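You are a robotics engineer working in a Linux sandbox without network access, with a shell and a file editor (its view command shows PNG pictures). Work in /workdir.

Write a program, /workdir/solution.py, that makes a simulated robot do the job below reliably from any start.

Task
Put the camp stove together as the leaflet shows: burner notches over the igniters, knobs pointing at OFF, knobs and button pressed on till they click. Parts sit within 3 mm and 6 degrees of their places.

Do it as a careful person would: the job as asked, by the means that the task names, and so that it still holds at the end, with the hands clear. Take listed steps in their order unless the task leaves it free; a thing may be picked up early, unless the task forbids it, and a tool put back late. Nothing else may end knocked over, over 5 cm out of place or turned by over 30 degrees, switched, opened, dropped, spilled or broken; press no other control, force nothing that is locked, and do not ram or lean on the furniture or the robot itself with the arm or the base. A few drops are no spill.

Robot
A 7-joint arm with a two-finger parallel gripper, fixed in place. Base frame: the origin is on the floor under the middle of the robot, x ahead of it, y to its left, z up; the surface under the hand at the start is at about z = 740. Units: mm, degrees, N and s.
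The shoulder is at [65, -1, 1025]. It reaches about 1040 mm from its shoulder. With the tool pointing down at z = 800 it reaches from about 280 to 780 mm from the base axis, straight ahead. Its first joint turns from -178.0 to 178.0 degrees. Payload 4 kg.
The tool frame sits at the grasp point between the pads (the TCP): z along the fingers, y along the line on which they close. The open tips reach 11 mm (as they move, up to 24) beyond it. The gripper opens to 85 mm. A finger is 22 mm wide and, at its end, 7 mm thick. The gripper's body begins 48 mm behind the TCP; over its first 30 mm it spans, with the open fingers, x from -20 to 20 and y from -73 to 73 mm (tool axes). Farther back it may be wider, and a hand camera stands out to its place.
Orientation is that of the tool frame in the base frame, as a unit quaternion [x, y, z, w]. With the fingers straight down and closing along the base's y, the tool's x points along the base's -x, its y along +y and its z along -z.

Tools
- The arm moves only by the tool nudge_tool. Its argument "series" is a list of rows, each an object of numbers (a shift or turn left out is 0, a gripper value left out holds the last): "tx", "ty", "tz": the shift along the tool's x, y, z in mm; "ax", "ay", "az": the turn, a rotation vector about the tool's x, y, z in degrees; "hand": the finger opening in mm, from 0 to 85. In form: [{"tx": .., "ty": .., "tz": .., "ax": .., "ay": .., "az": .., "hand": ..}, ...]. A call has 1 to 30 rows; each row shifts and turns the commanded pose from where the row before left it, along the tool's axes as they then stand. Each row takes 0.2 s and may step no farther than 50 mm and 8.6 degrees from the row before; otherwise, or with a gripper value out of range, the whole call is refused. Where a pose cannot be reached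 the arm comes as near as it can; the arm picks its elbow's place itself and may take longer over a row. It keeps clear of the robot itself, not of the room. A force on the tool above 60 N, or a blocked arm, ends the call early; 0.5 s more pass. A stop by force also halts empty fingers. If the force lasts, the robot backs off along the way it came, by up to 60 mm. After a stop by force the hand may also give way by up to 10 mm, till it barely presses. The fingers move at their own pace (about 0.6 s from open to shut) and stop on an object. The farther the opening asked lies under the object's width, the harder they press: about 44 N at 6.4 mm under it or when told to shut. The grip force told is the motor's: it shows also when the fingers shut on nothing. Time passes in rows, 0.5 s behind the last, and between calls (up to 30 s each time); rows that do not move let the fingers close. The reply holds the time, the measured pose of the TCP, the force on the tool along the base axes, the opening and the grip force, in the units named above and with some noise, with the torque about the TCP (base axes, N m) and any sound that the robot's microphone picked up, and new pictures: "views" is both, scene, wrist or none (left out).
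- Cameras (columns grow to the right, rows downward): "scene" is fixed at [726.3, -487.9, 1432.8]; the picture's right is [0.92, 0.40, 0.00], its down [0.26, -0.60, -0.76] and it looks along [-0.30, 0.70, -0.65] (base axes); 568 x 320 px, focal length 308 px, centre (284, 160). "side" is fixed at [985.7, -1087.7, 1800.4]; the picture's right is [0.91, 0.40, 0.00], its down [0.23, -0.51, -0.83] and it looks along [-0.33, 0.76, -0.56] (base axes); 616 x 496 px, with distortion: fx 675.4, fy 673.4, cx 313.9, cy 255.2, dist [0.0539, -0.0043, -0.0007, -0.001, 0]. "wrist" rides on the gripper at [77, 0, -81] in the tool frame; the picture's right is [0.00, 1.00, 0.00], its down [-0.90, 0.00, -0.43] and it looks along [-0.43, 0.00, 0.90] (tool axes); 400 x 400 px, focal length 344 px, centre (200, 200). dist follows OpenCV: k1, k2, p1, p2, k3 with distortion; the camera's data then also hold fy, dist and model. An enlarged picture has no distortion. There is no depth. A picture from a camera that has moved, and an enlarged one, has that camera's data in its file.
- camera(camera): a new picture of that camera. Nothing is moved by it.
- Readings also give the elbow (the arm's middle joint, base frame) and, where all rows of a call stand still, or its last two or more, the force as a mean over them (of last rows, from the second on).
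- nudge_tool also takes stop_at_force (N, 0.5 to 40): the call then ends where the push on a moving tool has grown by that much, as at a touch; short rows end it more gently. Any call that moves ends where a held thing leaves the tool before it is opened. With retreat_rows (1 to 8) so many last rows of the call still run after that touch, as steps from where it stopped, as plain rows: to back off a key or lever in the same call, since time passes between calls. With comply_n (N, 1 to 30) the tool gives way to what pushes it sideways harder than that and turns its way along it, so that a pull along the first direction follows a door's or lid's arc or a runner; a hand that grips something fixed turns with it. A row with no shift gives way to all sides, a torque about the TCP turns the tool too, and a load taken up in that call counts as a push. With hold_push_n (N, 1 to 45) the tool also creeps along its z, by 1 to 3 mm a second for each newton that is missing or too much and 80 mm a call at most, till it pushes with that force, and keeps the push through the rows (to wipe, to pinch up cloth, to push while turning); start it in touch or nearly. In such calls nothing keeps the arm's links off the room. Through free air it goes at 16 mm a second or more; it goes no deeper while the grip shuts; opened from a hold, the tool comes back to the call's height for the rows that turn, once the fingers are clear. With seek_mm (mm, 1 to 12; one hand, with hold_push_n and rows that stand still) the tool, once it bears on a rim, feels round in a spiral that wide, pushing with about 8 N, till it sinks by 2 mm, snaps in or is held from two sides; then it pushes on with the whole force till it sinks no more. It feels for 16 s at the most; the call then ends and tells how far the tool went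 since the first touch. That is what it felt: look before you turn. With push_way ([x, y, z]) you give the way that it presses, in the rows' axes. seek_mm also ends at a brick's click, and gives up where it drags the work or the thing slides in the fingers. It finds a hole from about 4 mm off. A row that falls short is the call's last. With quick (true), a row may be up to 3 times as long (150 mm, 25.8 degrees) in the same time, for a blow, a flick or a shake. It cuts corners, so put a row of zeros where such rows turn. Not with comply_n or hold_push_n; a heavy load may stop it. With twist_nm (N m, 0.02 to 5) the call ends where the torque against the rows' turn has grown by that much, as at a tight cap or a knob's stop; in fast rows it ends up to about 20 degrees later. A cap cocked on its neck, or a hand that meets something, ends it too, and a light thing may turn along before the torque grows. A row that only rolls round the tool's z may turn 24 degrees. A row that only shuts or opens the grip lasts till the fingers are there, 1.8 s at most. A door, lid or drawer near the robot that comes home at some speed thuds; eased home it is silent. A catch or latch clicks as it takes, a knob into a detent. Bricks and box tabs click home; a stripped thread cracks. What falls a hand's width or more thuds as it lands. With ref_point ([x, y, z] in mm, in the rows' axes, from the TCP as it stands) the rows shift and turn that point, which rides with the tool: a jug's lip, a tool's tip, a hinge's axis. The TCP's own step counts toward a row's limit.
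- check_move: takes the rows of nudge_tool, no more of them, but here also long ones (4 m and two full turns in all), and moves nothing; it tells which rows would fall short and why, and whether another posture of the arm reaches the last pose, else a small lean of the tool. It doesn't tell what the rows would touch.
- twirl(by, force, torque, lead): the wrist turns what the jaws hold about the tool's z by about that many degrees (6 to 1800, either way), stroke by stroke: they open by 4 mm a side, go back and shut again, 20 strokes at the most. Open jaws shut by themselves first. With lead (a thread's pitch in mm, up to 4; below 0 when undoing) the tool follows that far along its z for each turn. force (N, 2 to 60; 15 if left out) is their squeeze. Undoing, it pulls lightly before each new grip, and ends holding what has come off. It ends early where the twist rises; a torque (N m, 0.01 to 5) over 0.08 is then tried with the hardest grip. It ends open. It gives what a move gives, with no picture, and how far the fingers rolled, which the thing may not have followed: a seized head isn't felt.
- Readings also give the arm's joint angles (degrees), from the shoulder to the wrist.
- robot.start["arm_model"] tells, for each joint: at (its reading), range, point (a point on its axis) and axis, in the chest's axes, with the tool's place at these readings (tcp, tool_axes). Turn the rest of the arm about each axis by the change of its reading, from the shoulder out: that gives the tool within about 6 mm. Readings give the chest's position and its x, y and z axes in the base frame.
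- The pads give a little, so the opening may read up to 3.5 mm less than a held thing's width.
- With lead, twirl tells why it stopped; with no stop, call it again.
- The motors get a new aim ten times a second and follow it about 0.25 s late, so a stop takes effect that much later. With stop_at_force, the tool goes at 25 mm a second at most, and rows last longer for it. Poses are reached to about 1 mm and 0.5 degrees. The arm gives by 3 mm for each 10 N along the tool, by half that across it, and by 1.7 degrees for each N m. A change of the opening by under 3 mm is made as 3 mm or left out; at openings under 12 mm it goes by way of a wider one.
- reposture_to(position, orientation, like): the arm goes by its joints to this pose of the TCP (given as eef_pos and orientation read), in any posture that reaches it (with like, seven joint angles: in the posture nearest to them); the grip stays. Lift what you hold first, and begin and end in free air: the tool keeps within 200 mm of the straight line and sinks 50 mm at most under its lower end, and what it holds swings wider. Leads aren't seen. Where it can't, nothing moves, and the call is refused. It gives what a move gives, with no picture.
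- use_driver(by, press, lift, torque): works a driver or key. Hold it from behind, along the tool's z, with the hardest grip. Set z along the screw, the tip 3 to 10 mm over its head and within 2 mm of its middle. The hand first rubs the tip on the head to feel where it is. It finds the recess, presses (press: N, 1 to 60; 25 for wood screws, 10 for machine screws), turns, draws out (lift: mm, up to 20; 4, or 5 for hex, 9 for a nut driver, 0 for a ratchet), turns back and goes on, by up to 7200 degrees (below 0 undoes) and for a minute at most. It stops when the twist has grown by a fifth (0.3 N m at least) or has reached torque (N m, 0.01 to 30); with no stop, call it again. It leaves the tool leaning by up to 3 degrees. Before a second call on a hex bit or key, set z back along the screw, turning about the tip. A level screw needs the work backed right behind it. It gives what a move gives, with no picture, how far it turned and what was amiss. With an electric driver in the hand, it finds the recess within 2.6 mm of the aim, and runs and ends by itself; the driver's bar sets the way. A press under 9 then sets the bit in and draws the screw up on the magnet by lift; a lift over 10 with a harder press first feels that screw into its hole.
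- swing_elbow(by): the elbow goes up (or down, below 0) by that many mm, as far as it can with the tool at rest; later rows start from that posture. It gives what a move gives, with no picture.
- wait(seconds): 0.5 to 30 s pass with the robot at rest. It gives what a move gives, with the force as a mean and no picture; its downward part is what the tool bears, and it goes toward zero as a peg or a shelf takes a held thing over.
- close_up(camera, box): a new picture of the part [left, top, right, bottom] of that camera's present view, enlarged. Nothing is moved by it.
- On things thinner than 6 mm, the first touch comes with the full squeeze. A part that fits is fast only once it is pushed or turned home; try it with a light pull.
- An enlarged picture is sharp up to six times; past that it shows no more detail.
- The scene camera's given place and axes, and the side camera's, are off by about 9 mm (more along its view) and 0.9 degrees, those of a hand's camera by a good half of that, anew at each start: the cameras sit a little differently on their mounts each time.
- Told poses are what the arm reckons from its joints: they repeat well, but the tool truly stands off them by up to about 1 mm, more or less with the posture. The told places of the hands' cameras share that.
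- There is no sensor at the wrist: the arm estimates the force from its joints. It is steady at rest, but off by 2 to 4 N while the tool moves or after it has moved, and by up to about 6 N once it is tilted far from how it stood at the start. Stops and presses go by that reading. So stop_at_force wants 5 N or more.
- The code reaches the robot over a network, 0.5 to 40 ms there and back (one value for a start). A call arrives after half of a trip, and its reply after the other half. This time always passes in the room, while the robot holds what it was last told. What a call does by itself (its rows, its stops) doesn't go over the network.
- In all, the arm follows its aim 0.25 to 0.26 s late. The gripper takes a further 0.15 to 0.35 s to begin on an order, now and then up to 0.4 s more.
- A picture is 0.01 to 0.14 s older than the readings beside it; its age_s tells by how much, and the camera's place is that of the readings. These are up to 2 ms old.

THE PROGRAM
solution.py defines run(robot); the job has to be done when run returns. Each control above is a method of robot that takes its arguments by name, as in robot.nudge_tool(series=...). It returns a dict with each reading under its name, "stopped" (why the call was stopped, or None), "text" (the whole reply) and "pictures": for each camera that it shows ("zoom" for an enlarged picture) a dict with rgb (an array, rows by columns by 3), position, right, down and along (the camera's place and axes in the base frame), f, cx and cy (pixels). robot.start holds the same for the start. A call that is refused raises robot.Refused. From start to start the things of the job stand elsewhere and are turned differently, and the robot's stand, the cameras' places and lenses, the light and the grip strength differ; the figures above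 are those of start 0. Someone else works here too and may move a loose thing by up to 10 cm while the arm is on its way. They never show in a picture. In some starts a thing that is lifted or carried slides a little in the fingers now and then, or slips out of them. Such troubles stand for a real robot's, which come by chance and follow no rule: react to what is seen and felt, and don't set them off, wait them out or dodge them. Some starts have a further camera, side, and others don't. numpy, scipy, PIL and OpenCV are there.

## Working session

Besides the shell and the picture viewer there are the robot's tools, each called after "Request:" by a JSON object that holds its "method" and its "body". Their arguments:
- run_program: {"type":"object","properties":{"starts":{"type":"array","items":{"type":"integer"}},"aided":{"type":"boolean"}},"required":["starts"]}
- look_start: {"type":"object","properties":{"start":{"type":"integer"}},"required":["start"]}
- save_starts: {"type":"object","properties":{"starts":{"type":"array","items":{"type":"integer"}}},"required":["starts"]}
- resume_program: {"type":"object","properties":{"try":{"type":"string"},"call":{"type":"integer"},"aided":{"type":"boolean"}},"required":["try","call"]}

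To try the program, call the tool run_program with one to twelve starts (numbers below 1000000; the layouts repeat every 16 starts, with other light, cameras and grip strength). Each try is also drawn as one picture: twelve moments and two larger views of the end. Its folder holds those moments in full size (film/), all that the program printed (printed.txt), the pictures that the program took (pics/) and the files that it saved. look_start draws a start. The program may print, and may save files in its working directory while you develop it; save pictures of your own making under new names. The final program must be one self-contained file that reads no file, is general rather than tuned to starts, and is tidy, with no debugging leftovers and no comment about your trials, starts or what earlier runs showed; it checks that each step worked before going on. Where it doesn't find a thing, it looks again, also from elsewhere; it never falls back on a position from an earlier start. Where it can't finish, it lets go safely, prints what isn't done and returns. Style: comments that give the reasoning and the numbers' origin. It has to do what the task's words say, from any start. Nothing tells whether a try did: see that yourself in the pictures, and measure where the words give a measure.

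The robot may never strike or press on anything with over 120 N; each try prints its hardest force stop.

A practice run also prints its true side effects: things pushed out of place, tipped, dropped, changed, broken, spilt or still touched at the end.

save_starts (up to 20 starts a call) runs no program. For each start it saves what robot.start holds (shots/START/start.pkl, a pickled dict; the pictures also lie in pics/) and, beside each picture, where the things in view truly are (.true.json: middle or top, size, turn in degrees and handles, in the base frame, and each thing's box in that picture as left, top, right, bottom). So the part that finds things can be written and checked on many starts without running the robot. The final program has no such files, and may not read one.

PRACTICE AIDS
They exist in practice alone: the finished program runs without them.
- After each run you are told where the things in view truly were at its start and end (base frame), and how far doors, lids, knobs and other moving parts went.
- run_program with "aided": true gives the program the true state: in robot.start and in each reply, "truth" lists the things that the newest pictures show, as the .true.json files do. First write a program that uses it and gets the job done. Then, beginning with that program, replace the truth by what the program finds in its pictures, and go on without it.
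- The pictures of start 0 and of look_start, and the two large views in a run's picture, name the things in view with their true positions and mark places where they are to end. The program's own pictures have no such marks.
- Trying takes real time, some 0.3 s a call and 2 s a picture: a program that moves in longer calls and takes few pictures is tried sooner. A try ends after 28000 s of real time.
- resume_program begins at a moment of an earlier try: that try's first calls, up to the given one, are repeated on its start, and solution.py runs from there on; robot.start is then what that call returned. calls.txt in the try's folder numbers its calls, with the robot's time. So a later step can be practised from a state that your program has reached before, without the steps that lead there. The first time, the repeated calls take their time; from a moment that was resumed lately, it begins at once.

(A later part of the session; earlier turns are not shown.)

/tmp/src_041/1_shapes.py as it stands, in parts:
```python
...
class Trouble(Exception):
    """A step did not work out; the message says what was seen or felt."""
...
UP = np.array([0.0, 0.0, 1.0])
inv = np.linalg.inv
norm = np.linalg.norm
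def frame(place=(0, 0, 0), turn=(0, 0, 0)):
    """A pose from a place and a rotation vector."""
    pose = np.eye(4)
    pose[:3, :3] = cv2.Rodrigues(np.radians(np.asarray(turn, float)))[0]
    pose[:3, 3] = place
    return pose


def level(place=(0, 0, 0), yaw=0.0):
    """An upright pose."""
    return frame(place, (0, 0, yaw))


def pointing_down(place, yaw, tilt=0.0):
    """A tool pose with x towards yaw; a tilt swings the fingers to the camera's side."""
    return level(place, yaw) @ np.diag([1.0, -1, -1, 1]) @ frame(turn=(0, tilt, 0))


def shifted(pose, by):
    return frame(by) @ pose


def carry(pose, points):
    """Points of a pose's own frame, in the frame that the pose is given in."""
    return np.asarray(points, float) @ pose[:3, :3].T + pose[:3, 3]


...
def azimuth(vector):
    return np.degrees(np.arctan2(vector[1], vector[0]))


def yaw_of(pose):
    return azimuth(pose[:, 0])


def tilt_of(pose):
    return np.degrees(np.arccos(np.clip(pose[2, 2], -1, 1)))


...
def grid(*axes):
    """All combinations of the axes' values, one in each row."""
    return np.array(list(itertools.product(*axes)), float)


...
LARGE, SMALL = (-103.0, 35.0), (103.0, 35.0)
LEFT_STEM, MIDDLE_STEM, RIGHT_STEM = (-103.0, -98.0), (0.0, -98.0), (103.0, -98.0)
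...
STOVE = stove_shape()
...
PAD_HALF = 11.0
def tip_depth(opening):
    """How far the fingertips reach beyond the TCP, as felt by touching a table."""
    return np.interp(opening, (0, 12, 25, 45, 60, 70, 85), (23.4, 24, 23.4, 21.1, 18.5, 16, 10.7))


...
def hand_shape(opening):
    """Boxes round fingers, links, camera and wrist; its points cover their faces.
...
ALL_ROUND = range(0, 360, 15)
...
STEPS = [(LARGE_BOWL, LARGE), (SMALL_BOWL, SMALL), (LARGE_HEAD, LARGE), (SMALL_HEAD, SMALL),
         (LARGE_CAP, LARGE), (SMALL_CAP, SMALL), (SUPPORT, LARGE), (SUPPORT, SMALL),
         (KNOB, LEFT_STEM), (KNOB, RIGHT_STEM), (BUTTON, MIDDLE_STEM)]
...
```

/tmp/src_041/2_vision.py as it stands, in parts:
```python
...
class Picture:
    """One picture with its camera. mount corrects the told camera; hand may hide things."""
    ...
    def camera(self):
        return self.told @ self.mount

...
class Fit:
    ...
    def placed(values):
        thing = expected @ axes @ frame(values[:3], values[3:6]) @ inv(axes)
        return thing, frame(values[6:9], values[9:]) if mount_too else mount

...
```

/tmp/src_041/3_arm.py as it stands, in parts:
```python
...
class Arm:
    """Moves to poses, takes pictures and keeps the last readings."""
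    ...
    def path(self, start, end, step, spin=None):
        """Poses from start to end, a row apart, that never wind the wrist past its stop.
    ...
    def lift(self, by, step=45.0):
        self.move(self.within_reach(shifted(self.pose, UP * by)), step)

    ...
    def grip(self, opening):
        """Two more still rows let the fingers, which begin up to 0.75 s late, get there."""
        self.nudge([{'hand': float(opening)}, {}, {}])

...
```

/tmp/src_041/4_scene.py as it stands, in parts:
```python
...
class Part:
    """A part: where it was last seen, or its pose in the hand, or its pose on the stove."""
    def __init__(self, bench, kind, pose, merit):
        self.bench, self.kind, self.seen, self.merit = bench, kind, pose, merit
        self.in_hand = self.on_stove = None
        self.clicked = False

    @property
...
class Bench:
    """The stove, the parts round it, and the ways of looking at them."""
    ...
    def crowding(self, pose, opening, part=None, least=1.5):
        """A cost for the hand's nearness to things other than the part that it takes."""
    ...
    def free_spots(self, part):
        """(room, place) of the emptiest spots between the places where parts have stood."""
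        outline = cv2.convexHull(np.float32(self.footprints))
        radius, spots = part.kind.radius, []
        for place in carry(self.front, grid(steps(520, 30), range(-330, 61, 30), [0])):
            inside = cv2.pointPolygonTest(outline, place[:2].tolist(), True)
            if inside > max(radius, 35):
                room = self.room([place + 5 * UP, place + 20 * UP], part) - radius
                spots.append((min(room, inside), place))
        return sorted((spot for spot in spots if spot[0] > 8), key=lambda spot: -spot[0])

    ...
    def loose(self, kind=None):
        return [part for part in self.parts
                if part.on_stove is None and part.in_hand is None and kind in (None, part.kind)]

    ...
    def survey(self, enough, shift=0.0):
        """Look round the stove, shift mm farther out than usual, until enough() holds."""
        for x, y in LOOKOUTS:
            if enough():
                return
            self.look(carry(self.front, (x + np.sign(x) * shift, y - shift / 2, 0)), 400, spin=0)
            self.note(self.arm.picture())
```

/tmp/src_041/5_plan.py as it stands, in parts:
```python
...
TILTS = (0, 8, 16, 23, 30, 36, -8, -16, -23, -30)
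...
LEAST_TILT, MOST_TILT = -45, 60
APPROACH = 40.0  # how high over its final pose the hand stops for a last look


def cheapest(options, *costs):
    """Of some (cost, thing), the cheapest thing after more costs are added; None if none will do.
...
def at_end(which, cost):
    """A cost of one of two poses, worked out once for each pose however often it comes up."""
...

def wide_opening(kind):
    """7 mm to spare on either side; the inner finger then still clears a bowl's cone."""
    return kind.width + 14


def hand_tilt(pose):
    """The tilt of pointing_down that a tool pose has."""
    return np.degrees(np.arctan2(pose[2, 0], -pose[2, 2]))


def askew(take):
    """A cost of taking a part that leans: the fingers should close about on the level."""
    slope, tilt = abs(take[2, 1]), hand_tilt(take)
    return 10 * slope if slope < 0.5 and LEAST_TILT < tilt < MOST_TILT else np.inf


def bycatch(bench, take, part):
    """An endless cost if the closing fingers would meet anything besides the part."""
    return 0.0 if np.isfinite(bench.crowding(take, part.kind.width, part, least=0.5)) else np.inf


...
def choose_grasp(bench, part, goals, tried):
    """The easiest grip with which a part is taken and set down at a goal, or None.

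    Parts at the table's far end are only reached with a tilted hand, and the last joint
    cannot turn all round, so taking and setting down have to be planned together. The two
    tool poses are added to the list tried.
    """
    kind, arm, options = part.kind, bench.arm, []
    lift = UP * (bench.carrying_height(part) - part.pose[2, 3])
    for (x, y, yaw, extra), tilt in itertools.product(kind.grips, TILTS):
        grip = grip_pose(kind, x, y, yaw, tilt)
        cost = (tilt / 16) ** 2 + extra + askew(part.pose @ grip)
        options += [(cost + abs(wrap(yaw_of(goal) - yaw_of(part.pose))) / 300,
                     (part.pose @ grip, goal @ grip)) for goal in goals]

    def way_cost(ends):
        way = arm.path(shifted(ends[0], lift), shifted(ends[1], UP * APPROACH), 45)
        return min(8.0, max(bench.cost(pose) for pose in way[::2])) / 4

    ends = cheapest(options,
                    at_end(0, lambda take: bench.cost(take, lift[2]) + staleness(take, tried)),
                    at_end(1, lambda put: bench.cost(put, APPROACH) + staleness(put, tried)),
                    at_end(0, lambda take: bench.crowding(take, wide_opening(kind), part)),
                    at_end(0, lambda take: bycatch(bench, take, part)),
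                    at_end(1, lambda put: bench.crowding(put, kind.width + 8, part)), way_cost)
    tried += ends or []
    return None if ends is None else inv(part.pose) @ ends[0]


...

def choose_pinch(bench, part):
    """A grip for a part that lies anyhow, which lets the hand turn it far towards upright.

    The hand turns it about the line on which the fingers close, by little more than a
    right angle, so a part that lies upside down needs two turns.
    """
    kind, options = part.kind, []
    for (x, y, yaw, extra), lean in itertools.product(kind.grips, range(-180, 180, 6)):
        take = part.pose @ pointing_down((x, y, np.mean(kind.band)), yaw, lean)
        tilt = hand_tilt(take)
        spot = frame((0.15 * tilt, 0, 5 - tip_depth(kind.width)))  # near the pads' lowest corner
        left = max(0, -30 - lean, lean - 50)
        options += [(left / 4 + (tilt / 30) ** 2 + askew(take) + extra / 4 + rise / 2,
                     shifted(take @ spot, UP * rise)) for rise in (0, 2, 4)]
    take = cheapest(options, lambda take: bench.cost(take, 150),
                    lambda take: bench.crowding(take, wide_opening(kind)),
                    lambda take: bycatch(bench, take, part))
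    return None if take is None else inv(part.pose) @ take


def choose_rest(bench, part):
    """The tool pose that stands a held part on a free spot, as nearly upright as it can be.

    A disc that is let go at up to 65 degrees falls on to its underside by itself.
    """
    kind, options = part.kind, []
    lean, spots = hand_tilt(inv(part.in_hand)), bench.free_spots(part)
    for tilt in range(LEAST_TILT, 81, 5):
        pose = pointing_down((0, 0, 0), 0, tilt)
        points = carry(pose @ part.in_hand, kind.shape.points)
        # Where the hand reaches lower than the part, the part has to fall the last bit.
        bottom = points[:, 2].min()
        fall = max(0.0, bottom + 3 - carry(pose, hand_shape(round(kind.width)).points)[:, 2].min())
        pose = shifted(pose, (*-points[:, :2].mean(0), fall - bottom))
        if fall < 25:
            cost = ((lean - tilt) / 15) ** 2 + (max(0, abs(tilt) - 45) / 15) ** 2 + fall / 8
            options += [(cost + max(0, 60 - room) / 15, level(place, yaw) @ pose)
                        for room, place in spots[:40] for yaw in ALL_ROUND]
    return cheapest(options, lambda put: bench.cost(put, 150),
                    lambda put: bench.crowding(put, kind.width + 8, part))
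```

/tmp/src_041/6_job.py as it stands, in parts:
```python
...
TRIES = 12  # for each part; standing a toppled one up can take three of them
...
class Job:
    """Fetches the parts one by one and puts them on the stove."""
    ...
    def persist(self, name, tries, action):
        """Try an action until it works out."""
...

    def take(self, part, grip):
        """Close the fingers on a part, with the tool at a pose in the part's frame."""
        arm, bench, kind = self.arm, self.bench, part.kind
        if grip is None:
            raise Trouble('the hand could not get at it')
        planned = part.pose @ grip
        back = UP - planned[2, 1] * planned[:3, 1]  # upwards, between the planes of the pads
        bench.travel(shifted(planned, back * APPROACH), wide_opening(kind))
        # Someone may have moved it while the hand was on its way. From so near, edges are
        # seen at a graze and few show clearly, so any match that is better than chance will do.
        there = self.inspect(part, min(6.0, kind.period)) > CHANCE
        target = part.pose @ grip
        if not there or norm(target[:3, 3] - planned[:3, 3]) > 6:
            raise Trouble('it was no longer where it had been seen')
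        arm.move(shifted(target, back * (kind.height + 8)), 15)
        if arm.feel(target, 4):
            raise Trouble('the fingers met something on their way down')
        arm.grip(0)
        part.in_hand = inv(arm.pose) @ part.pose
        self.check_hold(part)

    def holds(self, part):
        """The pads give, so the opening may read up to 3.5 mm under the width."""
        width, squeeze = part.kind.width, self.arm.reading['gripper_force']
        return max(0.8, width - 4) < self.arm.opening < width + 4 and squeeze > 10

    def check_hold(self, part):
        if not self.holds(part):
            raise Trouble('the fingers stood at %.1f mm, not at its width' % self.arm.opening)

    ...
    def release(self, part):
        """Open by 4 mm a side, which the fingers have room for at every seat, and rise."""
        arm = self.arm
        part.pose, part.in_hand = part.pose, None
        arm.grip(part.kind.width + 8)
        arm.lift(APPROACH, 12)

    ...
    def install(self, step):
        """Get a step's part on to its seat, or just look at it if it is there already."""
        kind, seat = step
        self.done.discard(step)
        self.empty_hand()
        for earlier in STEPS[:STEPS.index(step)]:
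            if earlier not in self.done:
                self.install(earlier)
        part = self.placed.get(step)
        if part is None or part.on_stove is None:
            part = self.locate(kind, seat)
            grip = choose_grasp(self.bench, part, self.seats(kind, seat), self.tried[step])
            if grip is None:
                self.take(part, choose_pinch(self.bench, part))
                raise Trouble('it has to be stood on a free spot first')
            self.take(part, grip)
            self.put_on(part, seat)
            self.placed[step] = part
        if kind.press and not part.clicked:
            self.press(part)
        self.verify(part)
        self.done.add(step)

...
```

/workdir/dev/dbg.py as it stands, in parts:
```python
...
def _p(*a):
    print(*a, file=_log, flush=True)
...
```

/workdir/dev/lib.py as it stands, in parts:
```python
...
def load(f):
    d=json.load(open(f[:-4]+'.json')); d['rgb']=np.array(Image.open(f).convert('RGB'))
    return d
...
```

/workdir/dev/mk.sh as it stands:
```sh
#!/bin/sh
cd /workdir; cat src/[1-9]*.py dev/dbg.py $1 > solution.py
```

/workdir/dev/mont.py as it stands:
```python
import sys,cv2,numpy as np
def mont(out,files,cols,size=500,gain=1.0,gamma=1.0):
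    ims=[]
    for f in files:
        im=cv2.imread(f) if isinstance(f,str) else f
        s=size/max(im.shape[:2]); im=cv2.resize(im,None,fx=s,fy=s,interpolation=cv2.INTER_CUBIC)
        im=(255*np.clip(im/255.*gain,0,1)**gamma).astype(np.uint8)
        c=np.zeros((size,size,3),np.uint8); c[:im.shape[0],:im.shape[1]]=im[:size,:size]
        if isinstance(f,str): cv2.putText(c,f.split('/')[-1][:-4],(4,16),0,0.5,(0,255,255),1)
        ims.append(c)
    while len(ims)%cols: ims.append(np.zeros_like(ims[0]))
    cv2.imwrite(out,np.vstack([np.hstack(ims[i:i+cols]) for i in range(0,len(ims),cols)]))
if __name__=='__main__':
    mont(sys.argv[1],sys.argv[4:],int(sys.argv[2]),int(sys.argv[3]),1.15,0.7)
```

View /tmp/m.png

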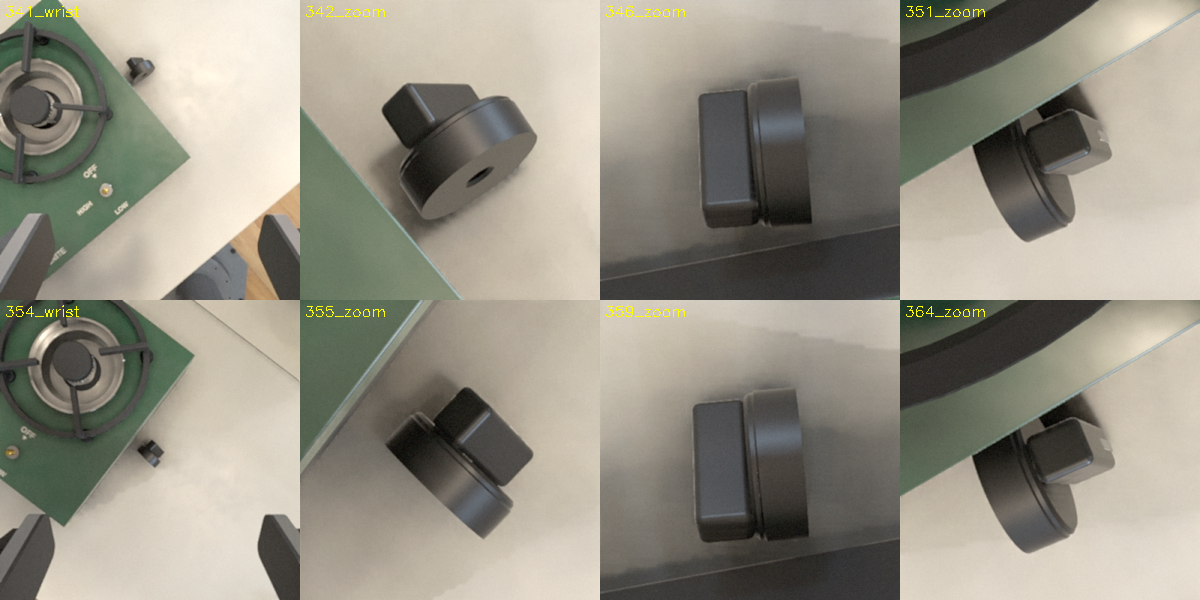

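```bash
cd /workdir; ls dev; python - <<'EOF'
def sub(f, a, b):
    s = open(f).read(); assert s.count(a) == 1, (f, a, s.count(a)); open(f, 'w').write(s.replace(a, b))

sub('src/4_scene.py', '''        self.in_hand = self.on_stove = None
''', '''        self.in_hand = self.on_stove = None
        self.width = kind.width  # where the fingers hold it
''')
sub('src/5_plan.py', '''def wide_opening(kind):
    """7 mm to spare on either side; the inner finger then still clears a bowl's cone."""
    return kind.width + 14


''', '')
sub('src/5_plan.py', '''APPROACH = 40.0  # how high over its final pose the hand stops for a last look
''', '''APPROACH = 40.0  # how high over its final pose the hand stops for a last look
SPARE = 14.0  # 7 mm on either side of a part; the inner finger then still clears a bowl's cone
''')
sub('src/5_plan.py', '''def bycatch(bench, take, part):
    """An endless cost if the closing fingers would meet anything besides the part."""
    return 0.0 if np.isfinite(bench.crowding(take, part.kind.width, part, least=0.5)) else np.inf
''', '''def bycatch(bench, take, width, part):
    """An endless cost if fingers that close to a width would meet anything besides the part."""
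    return 0.0 if np.isfinite(bench.crowding(take, width, part, least=0.5)) else np.inf
''')
sub('src/5_plan.py', '''bench.crowding(take, wide_opening(kind), part)),
                    at_end(0, lambda take: bycatch(bench, take, part)),''', '''bench.crowding(take, kind.width + SPARE, part)),
                    at_end(0, lambda take: bycatch(bench, take, kind.width, part)),''')
s = open('src/5_plan.py').read()
i, j = s.index('def choose_pinch'), s.index('def choose_rest')
s = s[:i] + '''def righting_pinches(part):
    """(cost, tool pose, width) of a part's own grips, cheapest where they can right it.

    The hand turns it about the line on which the fingers close, by little more than a
    right angle, so a part that lies upside down needs two turns.
    """
    kind = part.kind
    for (x, y, yaw, extra), lean in itertools.product(kind.grips, range(-180, 180, 6)):
        take = part.pose @ pointing_down((x, y, np.mean(kind.band)), yaw, lean)
        tilt = hand_tilt(take)
        spot = frame((0.15 * tilt, 0, 5 - tip_depth(kind.width)))  # near the pads' lowest corner
        left = max(0, -30 - lean, lean - 50)
        for rise in (0, 2, 4):
            yield (left / 4 + (tilt / 30) ** 2 + askew(take) + extra / 4 + rise / 2,
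                   shifted(take @ spot, UP * rise), kind.width)


def rough_pinches(part):
    """(cost, tool pose, width) of pinches across a whole part, cheapest where it is narrow.

    They only serve to get it out of a corner, so they cost more than any of its own grips.
    """
    points = part.points - part.middle
    for yaw, tilt, rise in grid(ALL_ROUND, TILTS, (2, 6, 10)):
        take = pointing_down(part.middle, yaw, tilt)
        across = points @ take[:3, 1]
        width = np.ptp(across)
        take = take @ frame((0, across.max() - width / 2, 5 - tip_depth(width)))
        pads = carry(take, grid((-PAD_HALF, PAD_HALF), [0], [tip_depth(width)])) - part.middle
        if width + SPARE < 85:
            yield (50 + width / 3 + (tilt / 16) ** 2 + rise / 2,
                   shifted(take, UP * (points[:, 2].min() + rise - pads[:, 2].min())), width)


def choose_pinch(bench, part):
    """A grip and its width, with which a part that lies anyhow can be taken to a free spot."""
    options = [(cost, pinch) for cost, *pinch in [*righting_pinches(part), *rough_pinches(part)]]
    pinch = cheapest(options, lambda pinch: bench.cost(pinch[0], 150),
                     lambda pinch: bench.crowding(pinch[0], pinch[1] + SPARE),
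                     lambda pinch: bycatch(bench, *pinch, part))
    if pinch is None:
        raise Trouble('the hand could not get at it')
    return inv(part.pose) @ pinch[0], pinch[1]


''' + s[j:]
open('src/5_plan.py', 'w').write(s)
sub('src/5_plan.py', '''    kind, options = part.kind, []
    lean, spots = hand_tilt(inv(part.in_hand)), bench.free_spots(part)
''', '''    spots, options = bench.free_spots(part), []
''')
sub('src/5_plan.py', '''        points = carry(pose @ part.in_hand, kind.shape.points)
''', '''        points = carry(pose @ part.in_hand, part.kind.shape.points)
''')
sub('src/5_plan.py', "hand_shape(round(kind.width)).points)[:, 2].min())", "hand_shape(round(part.width)).points)[:, 2].min())")
sub('src/5_plan.py', '''            cost = ((lean - tilt) / 15) ** 2 + (max(0, abs(tilt) - 45) / 15) ** 2 + fall / 8
''', '''            lean = tilt_of(pose @ part.in_hand)
            cost = (lean / 15) ** 2 + (max(0, abs(tilt) - 45) / 15) ** 2 + fall / 8
''')
sub('src/5_plan.py', '''                    lambda put: bench.crowding(put, kind.width + 8, part))
''', '''                    lambda put: bench.crowding(put, part.width + 8, part))
''')

sub('src/6_job.py', '''    def take(self, part, grip):
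        """Close the fingers on a part, with the tool at a pose in the part's frame."""
        arm, bench, kind = self.arm, self.bench, part.kind
        if grip is None:
            raise Trouble('the hand could not get at it')
''', '''    def take(self, part, grip, width):
        """Close the fingers on a width of a part, with the tool at a pose in the part's frame."""
        arm, bench, kind = self.arm, self.bench, part.kind
''')
sub('src/6_job.py', "back * APPROACH), wide_opening(kind))", "back * APPROACH), width + SPARE)")
sub('src/6_job.py', '''        part.in_hand = inv(arm.pose) @ part.pose
        self.check_hold(part)
''', '''        part.in_hand, part.width = inv(arm.pose) @ part.pose, width
        if width != kind.width:  # pinched askew, it turns until it lies flat between the pads
            part.width = np.clip(arm.opening, min(kind.width, kind.height), width)
        self.check_hold(part)
''')
sub('src/6_job.py', "width, squeeze = part.kind.width, self", "width, squeeze = part.width, self")
sub('src/6_job.py', "arm.grip(part.kind.width + 8)", "arm.grip(part.width + 8)")
sub('src/6_job.py', "self.take(part, choose_pinch(self.bench, part))", "self.take(part, *choose_pinch(self.bench, part))")
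sub('src/6_job.py', "            self.take(part, grip)\n", "            self.take(part, grip, kind.width)\n")
EOF
grep -n "wide_opening" src/*.py; awk 'length>100{print FILENAME": "FNR}' src/*.py; cat dev/resume*.py dev/from*.py 2>/dev/null | head -50
```

```text
ba.py
ba_parts.py
ba_parts2.py
ba_parts3.py
ba_stove.py
ba_stove2.py
base.py
bundle.py
dbg.py
det.py
det2.py
drops.py
e1.py
e2.py
e3.py
e4.py
e5.py
fall.py
fall2.py
fall3.py
fall4.py
firsts.py
g_stove.pkl
g_stove2.pkl
green.py
inject.py
lib.py
mk.sh
mont.py
off.py
only_knobs.py
only_prepare.py
plan.py
plan2.py
presses.py
q1.py
q10.py
q11.py
q12.py
q2.py
q3.py
q4.py
q5.py
q6.py
q7.py
q8.py
q9.py
rolls.py
score.py
stray.py
t_survey.py
teeth.py
w1.py
```

```bash
cd /workdir; cat dev/only_knobs.py; echo ------; cat dev/inject.py; echo -----; head -50 dev/drops.py
```

```text
STEPS[:] = STEPS[-3:]
------
def drop(job, part, seat, mode, rng):
    """Take a part and let it fall. Returns the place under the hand."""
    arm, bench, kind = job.arm, job.bench, part.kind
    if mode == 'flip':
        opts = [(e, part.pose @ grip_pose(kind, x, y, yaw, t)) for x, y, yaw, e in kind.grips for t in (-30,)]
        take = cheapest(opts, lambda t: bench.cost(t, 150), lambda t: bench.crowding(t, wide_opening(kind), part))
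        if take is None: mode = 'path'
        else:
            job.take(part, inv(part.pose) @ take)
            opts = []
            for tilt in (rng.choice([50, 60, 70]),):
                pose = pointing_down((0, 0, 0), 0, tilt)
                pts = carry(pose @ part.in_hand, kind.shape.points)
                low = min(pts[:, 2].min() - 10, carry(pose, hand_shape(40).points)[:, 2].min() - 12)
                pose = shifted(pose, (*-pts[:, :2].mean(0), -low))
                opts += [(max(0, 60 - room) / 15 + rng.random(), level(place, yaw) @ pose) for room, place in bench.free_spots(part)[:40] for yaw in ALL_ROUND]
            put = cheapest(opts, lambda p: bench.cost(p, 150), lambda p: bench.crowding(p, kind.width + 8, part, 6))
            if put is None: mode = 'here'
            else:
                bench.travel(put)
                arm.grip(min(85, kind.width + 20))
    if mode == 'path':
        job.take(part, choose_grasp(bench, part, job.seats(kind, seat)))
    if mode in ('path', 'here'):
        height = bench.carrying_height(part)
        arm.move(arm.within_reach(shifted(arm.pose, UP * (height - part.pose[2, 3]))), 20)
        goal = choose_goal(bench, part, job.seats(kind, seat))
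        rows = arm.route(job.aim(part, goal, height - goal[2, 3]), 35) if goal is not None else [{}]
        k = min(22, int(len(rows) * rng.uniform(0.05, 0.8)))
        rows[k]['hand'] = float(kind.width + 14)
        arm.nudge(rows[:min(25, k + 2)] + [{}] * 4)
    return mode


FLIP=0.5
_install = Job.install
_dropped = set()
def _install2(job, step):
    if not _dropped:
        _state['rng'] = np.random.default_rng(int(job.arm.robot.start['pictures']['scene']['rgb'].sum()) % 100000)
    rng = _state['rng']
    if step not in _dropped:
        _dropped.add(step)
        kind, seat = step
        part = job.locate(kind, seat)
        mode = drop(job, part, seat, 'flip' if rng.random() < FLIP and kind.radius < 40 else 'path', rng)
        raise Trouble('INJECTED ' + mode)
    return _install(job, step)
Job.install = _install2
-----
import pickle
_names = {id(k.shape): k.name for k in KINDS}; _names[id(STOVE)] = 'stove'
def _pack(pic):
    return dict(png=cv2.imencode('.png', pic.rgb)[1], told=pic.told, mount=pic.mount, focal=pic.focal, middle=pic.middle, opening=pic.opening_)
def _truth(job):
    out = []
    for cam in job.arm.robot.start['pictures']:
        r = job.arm.robot.camera(camera=cam)
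        out += r.get('truth', [])
    return out
def drop(job, part, seat, mode, rng):
    """Take a part and let it fall. Returns the place under the hand."""
    arm, bench, kind = job.arm, job.bench, part.kind
    if mode == 'flip':
        opts = [(e, part.pose @ grip_pose(kind, x, y, yaw, t)) for x, y, yaw, e in kind.grips for t in (-30,)]
        take = cheapest(opts, lambda t: bench.cost(t, 150), lambda t: bench.crowding(t, wide_opening(kind), part))
        if take is None: mode = 'path'
        else:
            job.take(part, inv(part.pose) @ take)
            opts = []
            for tilt in (rng.choice([60, 75, 85, 85]),):
                pose = pointing_down((0, 0, 0), 0, tilt)
                pts = carry(pose @ part.in_hand, kind.shape.points)
                low = min(pts[:, 2].min() - 10, carry(pose, hand_shape(40).points)[:, 2].min() - 12)
                pose = shifted(pose, (*-pts[:, :2].mean(0), -low))
                opts += [(max(0, 60 - room) / 15 + rng.random(), level(place, yaw) @ pose) for room, place in bench.free_spots(part)[:40] for yaw in ALL_ROUND]
            put = cheapest(opts, lambda p: bench.cost(p, 150), lambda p: bench.crowding(p, kind.width + 8, part, 6))
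            if put is None: mode = 'here'
            else:
                bench.travel(put)
                arm.grip(min(85, kind.width + 20))
    if mode == 'path':
        job.take(part, choose_grasp(bench, part, job.seats(kind, seat)))
    if mode in ('path', 'here'):
        height = bench.carrying_height(part)
        arm.move(arm.within_reach(shifted(arm.pose, UP * (height - part.pose[2, 3]))), 20)
        goal = choose_goal(bench, part, job.seats(kind, seat))
        rows = arm.route(job.aim(part, goal, height - goal[2, 3]), 35) if goal is not None else [{}]
        k = int(len(rows) * rng.uniform(0.1, 0.85))
        rows[k]['hand'] = float(kind.width + 14)
        arm.nudge(rows[:k + 5] + [{}])
    return mode

def run(robot):
    job = Job(robot); arm, bench = job.arm, job.bench
    rng = np.random.default_rng(int(robot.start['pictures']['scene']['rgb'].sum()) % 100000)
    job.prepare()
    steps_ = list(STEPS)
    if rng.random() < 0.6:
        for step in steps_[:2]: job.persist('x', 3, lambda: job.install(step))
```

```bash
cd /workdir; cat > dev/resume9.py <<'EOF'

_N = 9
_calibrate = Bench.calibrate
def _prepare(job):
    bench = job.bench
    job.arm.grip(85); job.arm.lift(100)
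    job.persist('finding the stove', 3, bench.calibrate)
    for step in STEPS[:_N]:
        kind, seat = step
        part = Part(bench, kind, np.eye(4), 1); part.on_stove = level((*seat, kind.seat_z)); part.clicked = True
        bench.parts.append(part); job.placed[step] = part; job.done.add(step)
    bench.survey(lambda: False)
def _assemble(job):
    _prepare(job)
    for step in STEPS[_N:]:
        job.persist(step[0].name, TRIES, lambda: job.install(step))
Job.assemble = _assemble
_init = Arm.__init__
def _init2(self, robot):
    print(list(robot.start.keys()), list(robot.start.get('pictures', {})))
    if 'wrist' not in robot.start.get('pictures', {}):
        robot.start['pictures'] = {c: robot.camera(camera=c)['pictures'][c] for c in ('wrist', 'scene')}
    _init(self, robot)
Arm.__init__ = _init2
EOF
sh dev/mk.sh dev/resume9.py
```

```text
(no output)
```

Request:
{"method": "resume_program", "body": {"try": "042_start227", "call": 302}}

```text
start 227: the program ran to its end; ended at 678 s after 50 calls; force stops 0; side effects: none; picture: runs/044_start227/film.png
truly, at the start (base frame, mm): camp stove middle [494.0, 423.0, 782.0], turned -45.0 degrees; large drip bowl middle [55.0, 620.0, 753.0], turned 8.0 degrees; large burner head middle [195.0, 401.0, 750.0], turned -29.0 degrees; large flame cap middle [167.0, 518.0, 746.0], turned -57.0 degrees; pan support middle [321.0, 724.0, 761.0], turned 152.0 degrees; small drip bowl middle [626.0, 16.0, 753.0], turned 52.0 degrees; small burner head middle [523.0, 84.0, 750.0], turned 115.0 degrees; small flame cap middle [286.0, 353.0, 746.0], turned 167.0 degrees; pan support middle [781.0, 237.0, 761.0], turned -33.0 degrees; stove knob middle [254.0, 548.0, 754.0], turned -56.0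 degrees; stove knob middle [632.0, 177.0, 754.0], turned -87.0 degrees; igniter button middle [823.0, -12.0, 749.0], turned 117.0 degrees
truly, at the end (base frame, mm): camp stove middle [494.0, 423.0, 782.0], turned -45.0 degrees; large drip bowl middle [439.0, 514.0, 807.0], turned 8.0 degrees; large burner head middle [440.0, 515.0, 820.0], turned -45.0 degrees; large flame cap middle [440.0, 515.0, 830.0], turned -57.0 degrees; pan support middle [439.0, 516.0, 831.0], turned 135.0 degrees; small drip bowl middle [586.0, 368.0, 807.0], turned 51.0 degrees; small burner head middle [586.0, 369.0, 820.0], turned -44.0 degrees; small flame cap middle [585.0, 369.0, 830.0], turned 167.0 degrees; pan support middle [585.0, 369.0, 831.0], turned -45.0 degrees; stove knob middle [346.0, 421.0, 827.0], turned -45.0 degrees; stove knob middle [663.0, 251.0, 758.0], turned -51.0 degrees; igniter button middle [823.0, -12.0, 749.0], turned 117.0 degrees
['stopped', 'text', 'clock', 'eef_pos', 'orientation', 'ft_force', 'moment', 'gripper_width', 'gripper_force', 'joint angles', 'elbow', "joints allow a turn about the tool's z of", 'chest position', 'chest axes', 'pictures', 'arm_model'] []
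finding the stove, try 1: the stove was not found
finding the stove, try 2: the stove was not found
finding the stove, try 3: the stove was not found
Given up: finding the stove, after 3 tries.
Not put on: large drip bowl, small drip bowl, large burner head, small burner head, large flame cap, small flame cap, pan support, pan support, knob, knob, igniter button.
```

```bash
cd /workdir; python - <<'EOF'
s=open('dev/resume9.py').read()
s=s.replace("""    job.persist('finding the stove', 3, bench.calibrate)
""","""    keep = np.ones(len(STOVE.points), bool)
    for at, r in ((LARGE, 100), (SMALL, 100), (LEFT_STEM, 20)):
        keep &= norm(STOVE.points[:, :2] - at, axis=1) > r
    old = STOVE.points, STOVE.tangents, STOVE.sides
    STOVE.points, STOVE.tangents, STOVE.sides = (a[keep] for a in old)
    job.persist('finding the stove', 3, bench.calibrate)
    STOVE.points, STOVE.tangents, STOVE.sides = old
""").replace("    print(list(robot.start.keys()), list(robot.start.get('pictures', {})))\n","")
open('dev/resume9.py','w').write(s)
EOF
sh dev/mk.sh dev/resume9.py
```

```text
(no output)
```

Request:
{"method": "resume_program", "body": {"try": "042_start227", "call": 302}}

```text
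start 227: the program crashed; ended at 642 s after 71 calls; force stops 0; side effects: cs knob right is still touched; picture: runs/045_start227/film.png
truly, at the start (base frame, mm): camp stove middle [494.0, 423.0, 782.0], turned -45.0 degrees; large drip bowl middle [55.0, 620.0, 753.0], turned 8.0 degrees; large burner head middle [195.0, 401.0, 750.0], turned -29.0 degrees; large flame cap middle [167.0, 518.0, 746.0], turned -57.0 degrees; pan support middle [321.0, 724.0, 761.0], turned 152.0 degrees; small drip bowl middle [626.0, 16.0, 753.0], turned 52.0 degrees; small burner head middle [523.0, 84.0, 750.0], turned 115.0 degrees; small flame cap middle [286.0, 353.0, 746.0], turned 167.0 degrees; pan support middle [781.0, 237.0, 761.0], turned -33.0 degrees; stove knob middle [254.0, 548.0, 754.0], turned -56.0 degrees; stove knob middle [632.0, 177.0, 754.0], turned -87.0 degrees; igniter button middle [823.0, -12.0, 749.0], turned 117.0 degrees
truly, at the end (base frame, mm): camp stove middle [494.0, 423.0, 782.0], turned -45.0 degrees; large drip bowl middle [439.0, 514.0, 807.0], turned 8.0 degrees; large burner head middle [440.0, 515.0, 820.0], turned -45.0 degrees; large flame cap middle [440.0, 515.0, 830.0], turned -57.0 degrees; pan support middle [439.0, 516.0, 831.0], turned 135.0 degrees; small drip bowl middle [586.0, 368.0, 807.0], turned 51.0 degrees; small burner head middle [586.0, 369.0, 820.0], turned -44.0 degrees; small flame cap middle [585.0, 369.0, 830.0], turned 167.0 degrees; pan support middle [585.0, 369.0, 831.0], turned -45.0 degrees; stove knob middle [346.0, 421.0, 827.0], turned -45.0 degrees; stove knob middle [662.0, 253.0, 758.0], turned -45.0 degrees; igniter button middle [823.0, -12.0, 749.0], turned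 117.0 degrees; press leaflet middle [885.0, 475.0, 873.0], turned 135.0 degrees
knob, try 1: it has to be stood on a free spot first
Traceback (most recent call last):
  File "solution.py", line 2045, in run
    _run2(robot)
    ~~~~~^^^^^^^
  File "solution.py", line 2018, in run
    _run(robot)
    ~~~~^^^^^^^
  File "solution.py", line 1918, in run
    stage()
    ~~~~~^^
  File "solution.py", line 2069, in _assemble
    job.persist(step[0].name, TRIES, lambda: job.install(step))
    ~~~~~~~~~~~^^^^^^^^^^^^^^^^^^^^^^^^^^^^^^^^^^^^^^^^^^^^^^^^
  File "solution.py", line 1580, in persist
    return action()
  File "solution.py", line 2069, in <lambda>
    job.persist(step[0].name, TRIES, lambda: job.install(step))
                                             ~~~~~~~~~~~^^^^^^
  File "solution.py", line 1880, in install
    self.empty_hand()
    ~~~~~~~~~~~~~~~^^
  File "solution.py", line 1992, in g
    r = f(self, *a, **k)
  File "solution.py", line 1784, in empty_hand
    put = choose_rest(bench, part)
  File "solution.py", line 1530, in choose_rest
    spots, options = bench.free_spots(part), []
                     ~~~~~~~~~~~~~~~~^^^^^^
  File "solution.py", line 1144, in free_spots
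    outline = cv2.convexHull(np.float32(self.footprints))
cv2.error: OpenCV(4.12.0) /io/opencv/modules/imgproc/src/convhull.cpp:143: error: (-215:Assertion failed) total >= 0 && (depth == CV_32F || depth == CV_32S) in function 'convexHull'
```

```bash
cd /workdir; cut -c1-200 runs/045_start227/log.txt | tail -22; python - <<'EOF'
def sub(f, a, b):
    s = open(f).read(); assert s.count(a) == 1, (f, a, s.count(a)); open(f, 'w').write(s.replace(a, b))
sub('src/4_scene.py', '''        """(room, place) of the emptiest spots between the places where parts have stood."""
        outline = cv2.convexHull(np.float32(self.footprints))
''', '''        """(room, place) of the emptiest spots between the stove and where parts have stood."""
        outline = cv2.convexHull(np.float32(self.footprints + [self.stove[:2, 3]]))
''')
sub('dev/resume9.py', "    bench.survey(lambda: False)\n", "    bench.survey(lambda: False)\n    _p('parts', [(p.kind.name, p.merit) for p in bench.loose()])\n    bench.footprints += [[55,620],[195,401],[321,724],[626,16],[523,84],[286,353],[781,237],[823,-12]]\n")
EOF
sh dev/mk.sh dev/resume9.py
```

```text
      nudge t=502.5 {} pos=[541.8, 219.5, 935.6] F=[0.7, 0.8, -2.5] w=85.3 gf=0.2 stopped=None [] 
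      fit 1 fit_stove q=0.89 n=279 (0.89) spread=
      fit 2 fit_stove q=0.79 n=191 (0.79) spread=
      fit 3 fit_stove q=0.80 n=143 (0.80) spread=
      fit 4 fit_stove q=0.83 n=931 (0.83) spread=
  empty_hand t=546.3 
      strays [[655. 250. 775.]]
      fit 5 views q=0.58 n=261 (0.31 0.38 0.58 0.27 0.26 0.30 0.38 0.53 0.40 0.36) spread=
  triangulate t=619.1 True [652.63 242.07 758.76] [ 4.47 95.16 64.6 ]
  recover t=619.1 knob [652.63 242.07 758.76] [ 4.47 95.16 64.6 ] tilt 89 from [491.99 274.32 810.  ]
  locate t=619.1 ===== knob [652.63 242.07 758.76] [ 4.47 95.16 64.6 ]
      fit 6 inspect q=0.66 n=256 (0.66 0.66 0.64 0.64) spread=
  inspect t=635.5 0.6640625 [652.68 242.14 758.76] [-0.97 93.97 58.8 ]
      nudge t=639.4 {'stop_at_force': 8} pos=[662.8, 250.3, 763.8] F=[1.3, 0.0, 1.4] w=44.3 gf=0.1 stopped=None [] 
      nudge t=641.0 {} pos=[663.3, 251.3, 765.3] F=[1.7, -1.1, 1.3] w=27.3 gf=25.1 stopped=None [] 
  take t=641.0 tilt 7 q=[35.7, 62.6, 24.5, 58.6, -17.2, 60.2, -61.8]
cpu 46.091074089
told mount [-0.01  0.14  0.15 -0.02 -0.02  0.06] [0.26 0.28 0.13 0.05 0.05 0.04] [0.62 0.62 0.3  0.13 0.09 0.1 ]
```

Request:
{"method": "resume_program", "body": {"try": "042_start227", "call": 302}}

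```text
start 227: the program ran to its end; ended at 814 s after 177 calls; force stops 0; side effects: none; picture: runs/046_start227/film.png
truly, at the start (base frame, mm): camp stove middle [494.0, 423.0, 782.0], turned -45.0 degrees; large drip bowl middle [55.0, 620.0, 753.0], turned 8.0 degrees; large burner head middle [195.0, 401.0, 750.0], turned -29.0 degrees; large flame cap middle [167.0, 518.0, 746.0], turned -57.0 degrees; pan support middle [321.0, 724.0, 761.0], turned 152.0 degrees; small drip bowl middle [626.0, 16.0, 753.0], turned 52.0 degrees; small burner head middle [523.0, 84.0, 750.0], turned 115.0 degrees; small flame cap middle [286.0, 353.0, 746.0], turned 167.0 degrees; pan support middle [781.0, 237.0, 761.0], turned -33.0 degrees; stove knob middle [254.0, 548.0, 754.0], turned -56.0 degrees; stove knob middle [632.0, 177.0, 754.0], turned -87.0 degrees; igniter button middle [823.0, -12.0, 749.0], turned 117.0 degrees
truly, at the end (base frame, mm): camp stove middle [494.0, 423.0, 782.0], turned -45.0 degrees; large drip bowl middle [439.0, 514.0, 807.0], turned 8.0 degrees; large burner head middle [440.0, 515.0, 820.0], turned -45.0 degrees; large flame cap middle [440.0, 515.0, 830.0], turned -57.0 degrees; pan support middle [439.0, 516.0, 831.0], turned 135.0 degrees; small drip bowl middle [586.0, 368.0, 807.0], turned 51.0 degrees; small burner head middle [586.0, 369.0, 820.0], turned -44.0 degrees; small flame cap middle [585.0, 369.0, 830.0], turned 167.0 degrees; pan support middle [585.0, 369.0, 831.0], turned -45.0 degrees; stove knob middle [346.0, 421.0, 827.0], turned -45.0 degrees; stove knob middle [491.0, 275.0, 827.0], turned -47.0 degrees; igniter button middle [419.0, 348.0, 822.0], turned 116.0 degrees
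knob, try 1: it has to be stood on a free spot first
knob, try 2: a move was stopped: stopped in row 12: the held thing left the tool; the commanded pose is now the measured one
knob, try 3: a move was stopped: stopped in row 6: the held thing left the tool; the commanded pose is now the measured one
The stove is put together.
```

```bash
cd /workdir; cut -c1-190 runs/046_start227/log.txt | sed -n 6,62p | grep -v "^      fit"
```

```text
parts [('igniter button', np.float64(0.6160418073186528))]
  empty_hand t=546.5 
      strays [[655. 250. 775.]]
  triangulate t=618.8 True [652.72 241.85 759.17] [-56.02  67.4   -2.63]
  recover t=618.8 knob [652.72 241.85 759.17] [-56.02  67.4   -2.63] tilt 88 from [492.05 274.12 809.99]
  locate t=618.8 ===== knob [652.72 241.85 759.17] [-56.02  67.4   -2.63]
  inspect t=633.5 0.5555555555555556 [652.68 241.75 759.16] [-52.64  69.83   4.4 ]
      nudge t=637.3 {'stop_at_force': 8} pos=[663.5, 250.4, 765.1] F=[-0.4, -0.5, -0.1] w=45.1 gf=0.2 stopped=None [] 
      nudge t=638.9 {} pos=[663.9, 250.7, 765.4] F=[-0.6, -1.4, -0.6] w=27.3 gf=24.9 stopped=None [] 
  take t=638.9 tilt -7 q=[25.9, 65.0, 18.1, 50.9, -24.6, 69.7, -51.3]
      nudge t=645.1 {} pos=[669.4, 197.1, 932.6] F=[1.5, 0.8, -0.8] w=0.0 gf=20.1 stopped=stopped in row 12: the held thing left the tool; the commanded pose is now the measured one [('heard
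        move travel 114 miss [38.81 -5.93 45.63] [-39.94 -25.67  57.63]
  !! empty_hand t=645.1: a move was stopped: stopped in row 12: the held thing left the tool; the commanded pose is now the measured one
      nudge t=647.8 {} pos=[669.4, 196.8, 932.7] F=[0.4, -0.4, -0.1] w=35.9 gf=0.0 stopped=None [] 
  release t=649.4 
  empty_hand t=649.4 
      nudge t=651.0 {} pos=[641.3, 186.8, 1034.0] F=[1.2, -0.5, -0.6] w=85.3 gf=0.1 stopped=None [] 
      strays [[684. 181. 775.]]
  triangulate t=668.9 True [685.69 180.86 740.  ] [ 0.    0.   29.31]
  recover t=668.9 knob [685.69 180.86 740.  ] [ 0.    0.   29.31] tilt 0 from [671.72 197.   927.54]
  inspect t=678.7 0.9577464788732394 [685.6  180.79 740.  ] [-0.    0.   29.61]
  locate t=678.7 ===== knob [685.6  180.79 740.  ] [-0.    0.   29.61]
  inspect t=687.6 0.7450199203187251 [685.9  181.26 740.  ] [-0.    0.   29.61]
      nudge t=691.3 {'stop_at_force': 8} pos=[686.1, 180.8, 764.9] F=[-0.9, -0.8, -0.7] w=51.3 gf=0.2 stopped=None [] 
      nudge t=692.9 {} pos=[686.0, 180.7, 764.8] F=[-1.0, -0.7, -0.5] w=36.7 gf=24.3 stopped=None [] 
  take t=692.9 tilt -0 q=[19.4, 62.5, 8.6, 55.0, -8.4, 63.2, 18.0]
      nudge t=696.4 {} pos=[574.4, 241.8, 895.1] F=[2.6, -0.8, -0.6] w=19.7 gf=2.6 stopped=stopped in row 6: the held thing left the tool; the commanded pose is now the measured one [('heard
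        move carry_over 254 miss [121.49 -35.4   -0.89] [  0.19   0.11 -37.07]
  !! carry_over t=696.4: a move was stopped: stopped in row 6: the held thing left the tool; the commanded pose is now the measured one
  !! put_on t=696.4: a move was stopped: stopped in row 6: the held thing left the tool; the commanded pose is now the measured one
      nudge t=699.1 {} pos=[574.0, 242.0, 894.7] F=[2.1, 0.3, -1.0] w=45.6 gf=0.1 stopped=None [] 
  release t=700.6 
  empty_hand t=700.6 
      strays [[635. 188. 775.]]
  triangulate t=718.4 True [641.81 183.79 740.  ] [0.   0.   2.55]
  recover t=718.4 knob [641.81 183.79 740.  ] [0.   0.   2.55] tilt 0 from [574.21 242.55 884.66]
  inspect t=727.7 0.9577464788732394 [641.61 183.12 740.  ] [0.   0.   2.78]
  locate t=727.7 ===== knob [641.61 183.12 740.  ] [0.   0.   2.78]
  inspect t=736.9 0.7586206896551724 [642.09 183.95 740.  ] [0.   0.   2.96]
      nudge t=740.4 {'stop_at_force': 8} pos=[642.3, 184.3, 764.9] F=[2.7, 0.9, 0.7] w=51.3 gf=0.0 stopped=None [] 
      nudge t=742.4 {} pos=[642.3, 184.3, 765.0] F=[2.8, 0.9, 0.5] w=36.7 gf=24.5 stopped=None [] 
  take t=742.4 tilt -0 q=[26.9, 57.9, 20.4, 68.3, -20.8, 57.4, -31.2]
  carry_over t=746.5 q=[56.7, 39.7, 35.2, 84.3, -24.7, 63.7, -91.1]
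  measure_held t=746.5 change [ 0.86 -0.6   0.01] [ 0.31  4.16 -1.9 ] F=[2.2, -2.7, -0.8] w=36.7
  carry_over t=749.0 q=[50.1, 37.4, 33.9, 88.1, -27.5, 62.2, -85.1]
  measure_held t=750.5 change [0.01 0.45 0.07] [ 0.   -0.12 -0.15] F=[-0.1, -1.4, 1.0] w=36.7
```

```bash
cd /workdir; ls runs/042_start232/pics/*.png | sed 's#.*/##; s/.png//' | head -48 | tr '\n' ' '; echo; ls runs/042_start230/pics/*.png | sed 's#.*/##; s/.png//' | awk -F_ '$1>270 && $1<370' | tr '\n' ' '; echo;  awk '$1>25 && $1<100 {printf "%s:%s:%s ", $1,$2,substr($4,1,3)}' runs/042_start232/calls.txt
```

```text
000_scene 000_side 000_wrist 003_scene 004_wrist 005_side 007_wrist 010_wrist 012_wrist 015_wrist 017_wrist 020_wrist 022_wrist 025_wrist 027_wrist 030_wrist 033_wrist 034_zoom 038_zoom 046_zoom 047_wrist 051_zoom 063_wrist 064_zoom 065_zoom 069_zoom 071_zoom 075_zoom 082_zoom 083_wrist 087_zoom 091_zoom 096_wrist 097_zoom 100_wrist 101_zoom 105_zoom 112_zoom 113_wrist 116_zoom 120_zoom 132_wrist 133_zoom 134_zoom 137_zoom 139_zoom 142_wrist 143_zoom 
272_zoom 278_wrist 279_zoom 281_wrist 282_zoom 287_zoom 293_zoom 294_wrist 297_zoom 301_zoom 316_wrist 317_zoom 319_wrist 320_zoom 323_zoom 330_zoom 331_wrist 341_wrist 342_zoom 343_zoom 345_zoom 346_zoom 349_zoom 353_zoom 358_wrist 359_zoom 362_zoom 
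26:55.6:nud 27:55.6:cam 28:56.9:clo 29:64.4:nud 30:65.9:nud 31:65.9:clo 32:67.0:nud 33:69.3:nud 34:71.0:nud 35:72.9:nud 36:78.1:nud 37:78.1:clo 38:78.8:cam 39:80.7:nud 40:81.9:nud 41:83.0:nud 42:83.0:clo 43:84.8:nud 44:88.9:nud 45:89.8:nud 46:91.6:nud 47:93.1:nud 48:94.0:nud 49:95.0:nud 50:97.5:nud 51:97.5:cam 52:97.7:clo 53:103.2:clo 54:112.1:nud 55:112.1:clo 56:116.1:nud 57:116.1:clo 58:138.7:nud 59:139.8:nud 60:139.8:clo 61:140.8:nud 62:143.2:nud 63:144.9:nud 64:146.2:nud 65:147.4:nud 66:147.4:clo 67:147.6:cam 68:148.6:nud 69:149.8:nud 70:150.9:nud 71:150.9:clo 72:152.0:nud 73:156.1:nud 74:156.1:clo 75:158.6:nud 76:160.1:nud 77:161.2:nud 78:163.0:nud 79:163.0:cam 80:163.1:clo 81:166.0:nud 82:166.0:cam 83:167.2:clo 84:174.2:nud 85:175.7:nud 86:175.7:clo 87:176.7:nud 88:179.0:nud 89:180.6:nud 90:182.5:nud 91:186.8:nud 92:186.9:clo 93:190.7:cam 94:192.0:nud 95:193.1:nud 96:193.1:clo 97:197.8:nud 98:202.0:nud 99:202.0:clo 
```

```bash
cd /workdir; a=runs/042_start232/pics; b=runs/042_start230/pics; python dev/mont.py /tmp/m.png 4 320 $a/038_zoom.png $a/046_zoom.png $a/051_zoom.png $a/063_wrist.png $a/105_zoom.png $a/112_zoom.png $a/116_zoom.png $a/120_zoom.png $b/287_zoom.png $b/293_zoom.png $b/297_zoom.png $b/301_zoom.png
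```

```text
(no output)
```

View /tmp/m.png

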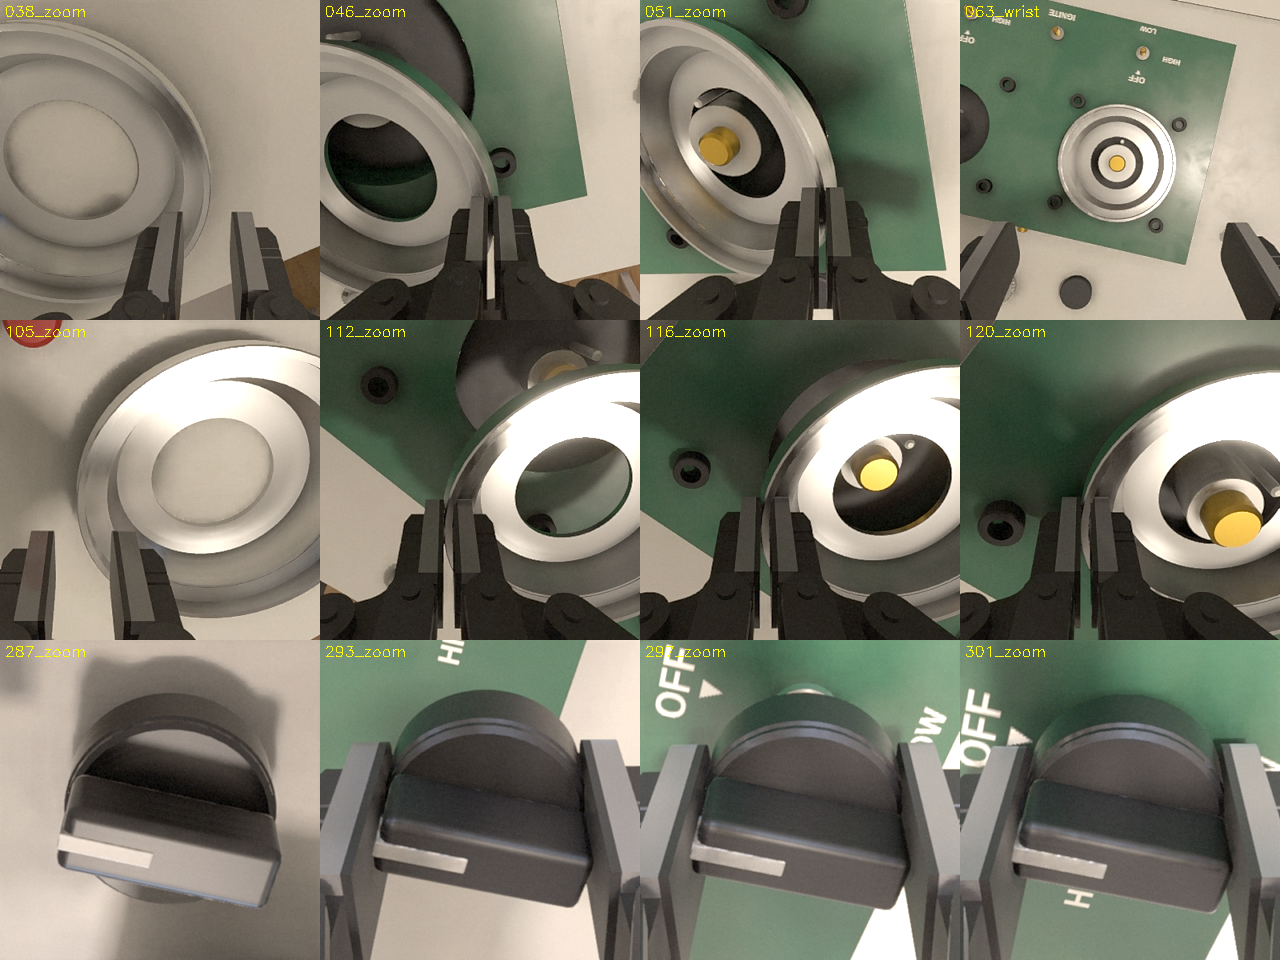

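```bash
cd /workdir; b=runs/042_start230/pics; c=runs/042_start234/pics; ls $c/*.png | sed 's#.*/##; s/.png//' | awk -F_ '$1>265 && $1<345' | tr '\n' ' '; python dev/mont.py /tmp/m.png 4 300 $b/320_zoom.png $b/323_zoom.png $b/330_zoom.png $b/331_wrist.png; python - <<'EOF'
import sys; sys.path.insert(0,'/workdir/dev')
from lib import *
for n in ('323_zoom','330_zoom','331_wrist'):
    p=Picture(load('/workdir/runs/042_start230/pics/%s.png'%n)); t=p.tool
    print(n,t[:3,3].round(1),'yaw',round(yaw_of(t)),'tilt',round(hand_tilt(t)),'outward',round(azimuth(t[:3,3]-[65,0,0])))
EOF
```

```text
266_zoom 271_zoom 277_zoom 278_wrist 281_zoom 285_zoom 299_wrist 300_zoom 303_wrist 304_zoom 307_zoom 313_zoom 314_wrist 317_zoom 321_zoom 335_wrist 336_zoom 337_zoom 341_zoom 343_zoom 323_zoom [758.2 101.5 805.8] yaw 145 tilt -8 outward 8
330_zoom [496.7 216.5 897.2] yaw -15 tilt -8 outward 27
331_wrist [496.6 216.5 897.1] yaw -15 tilt -8 outward 27
```

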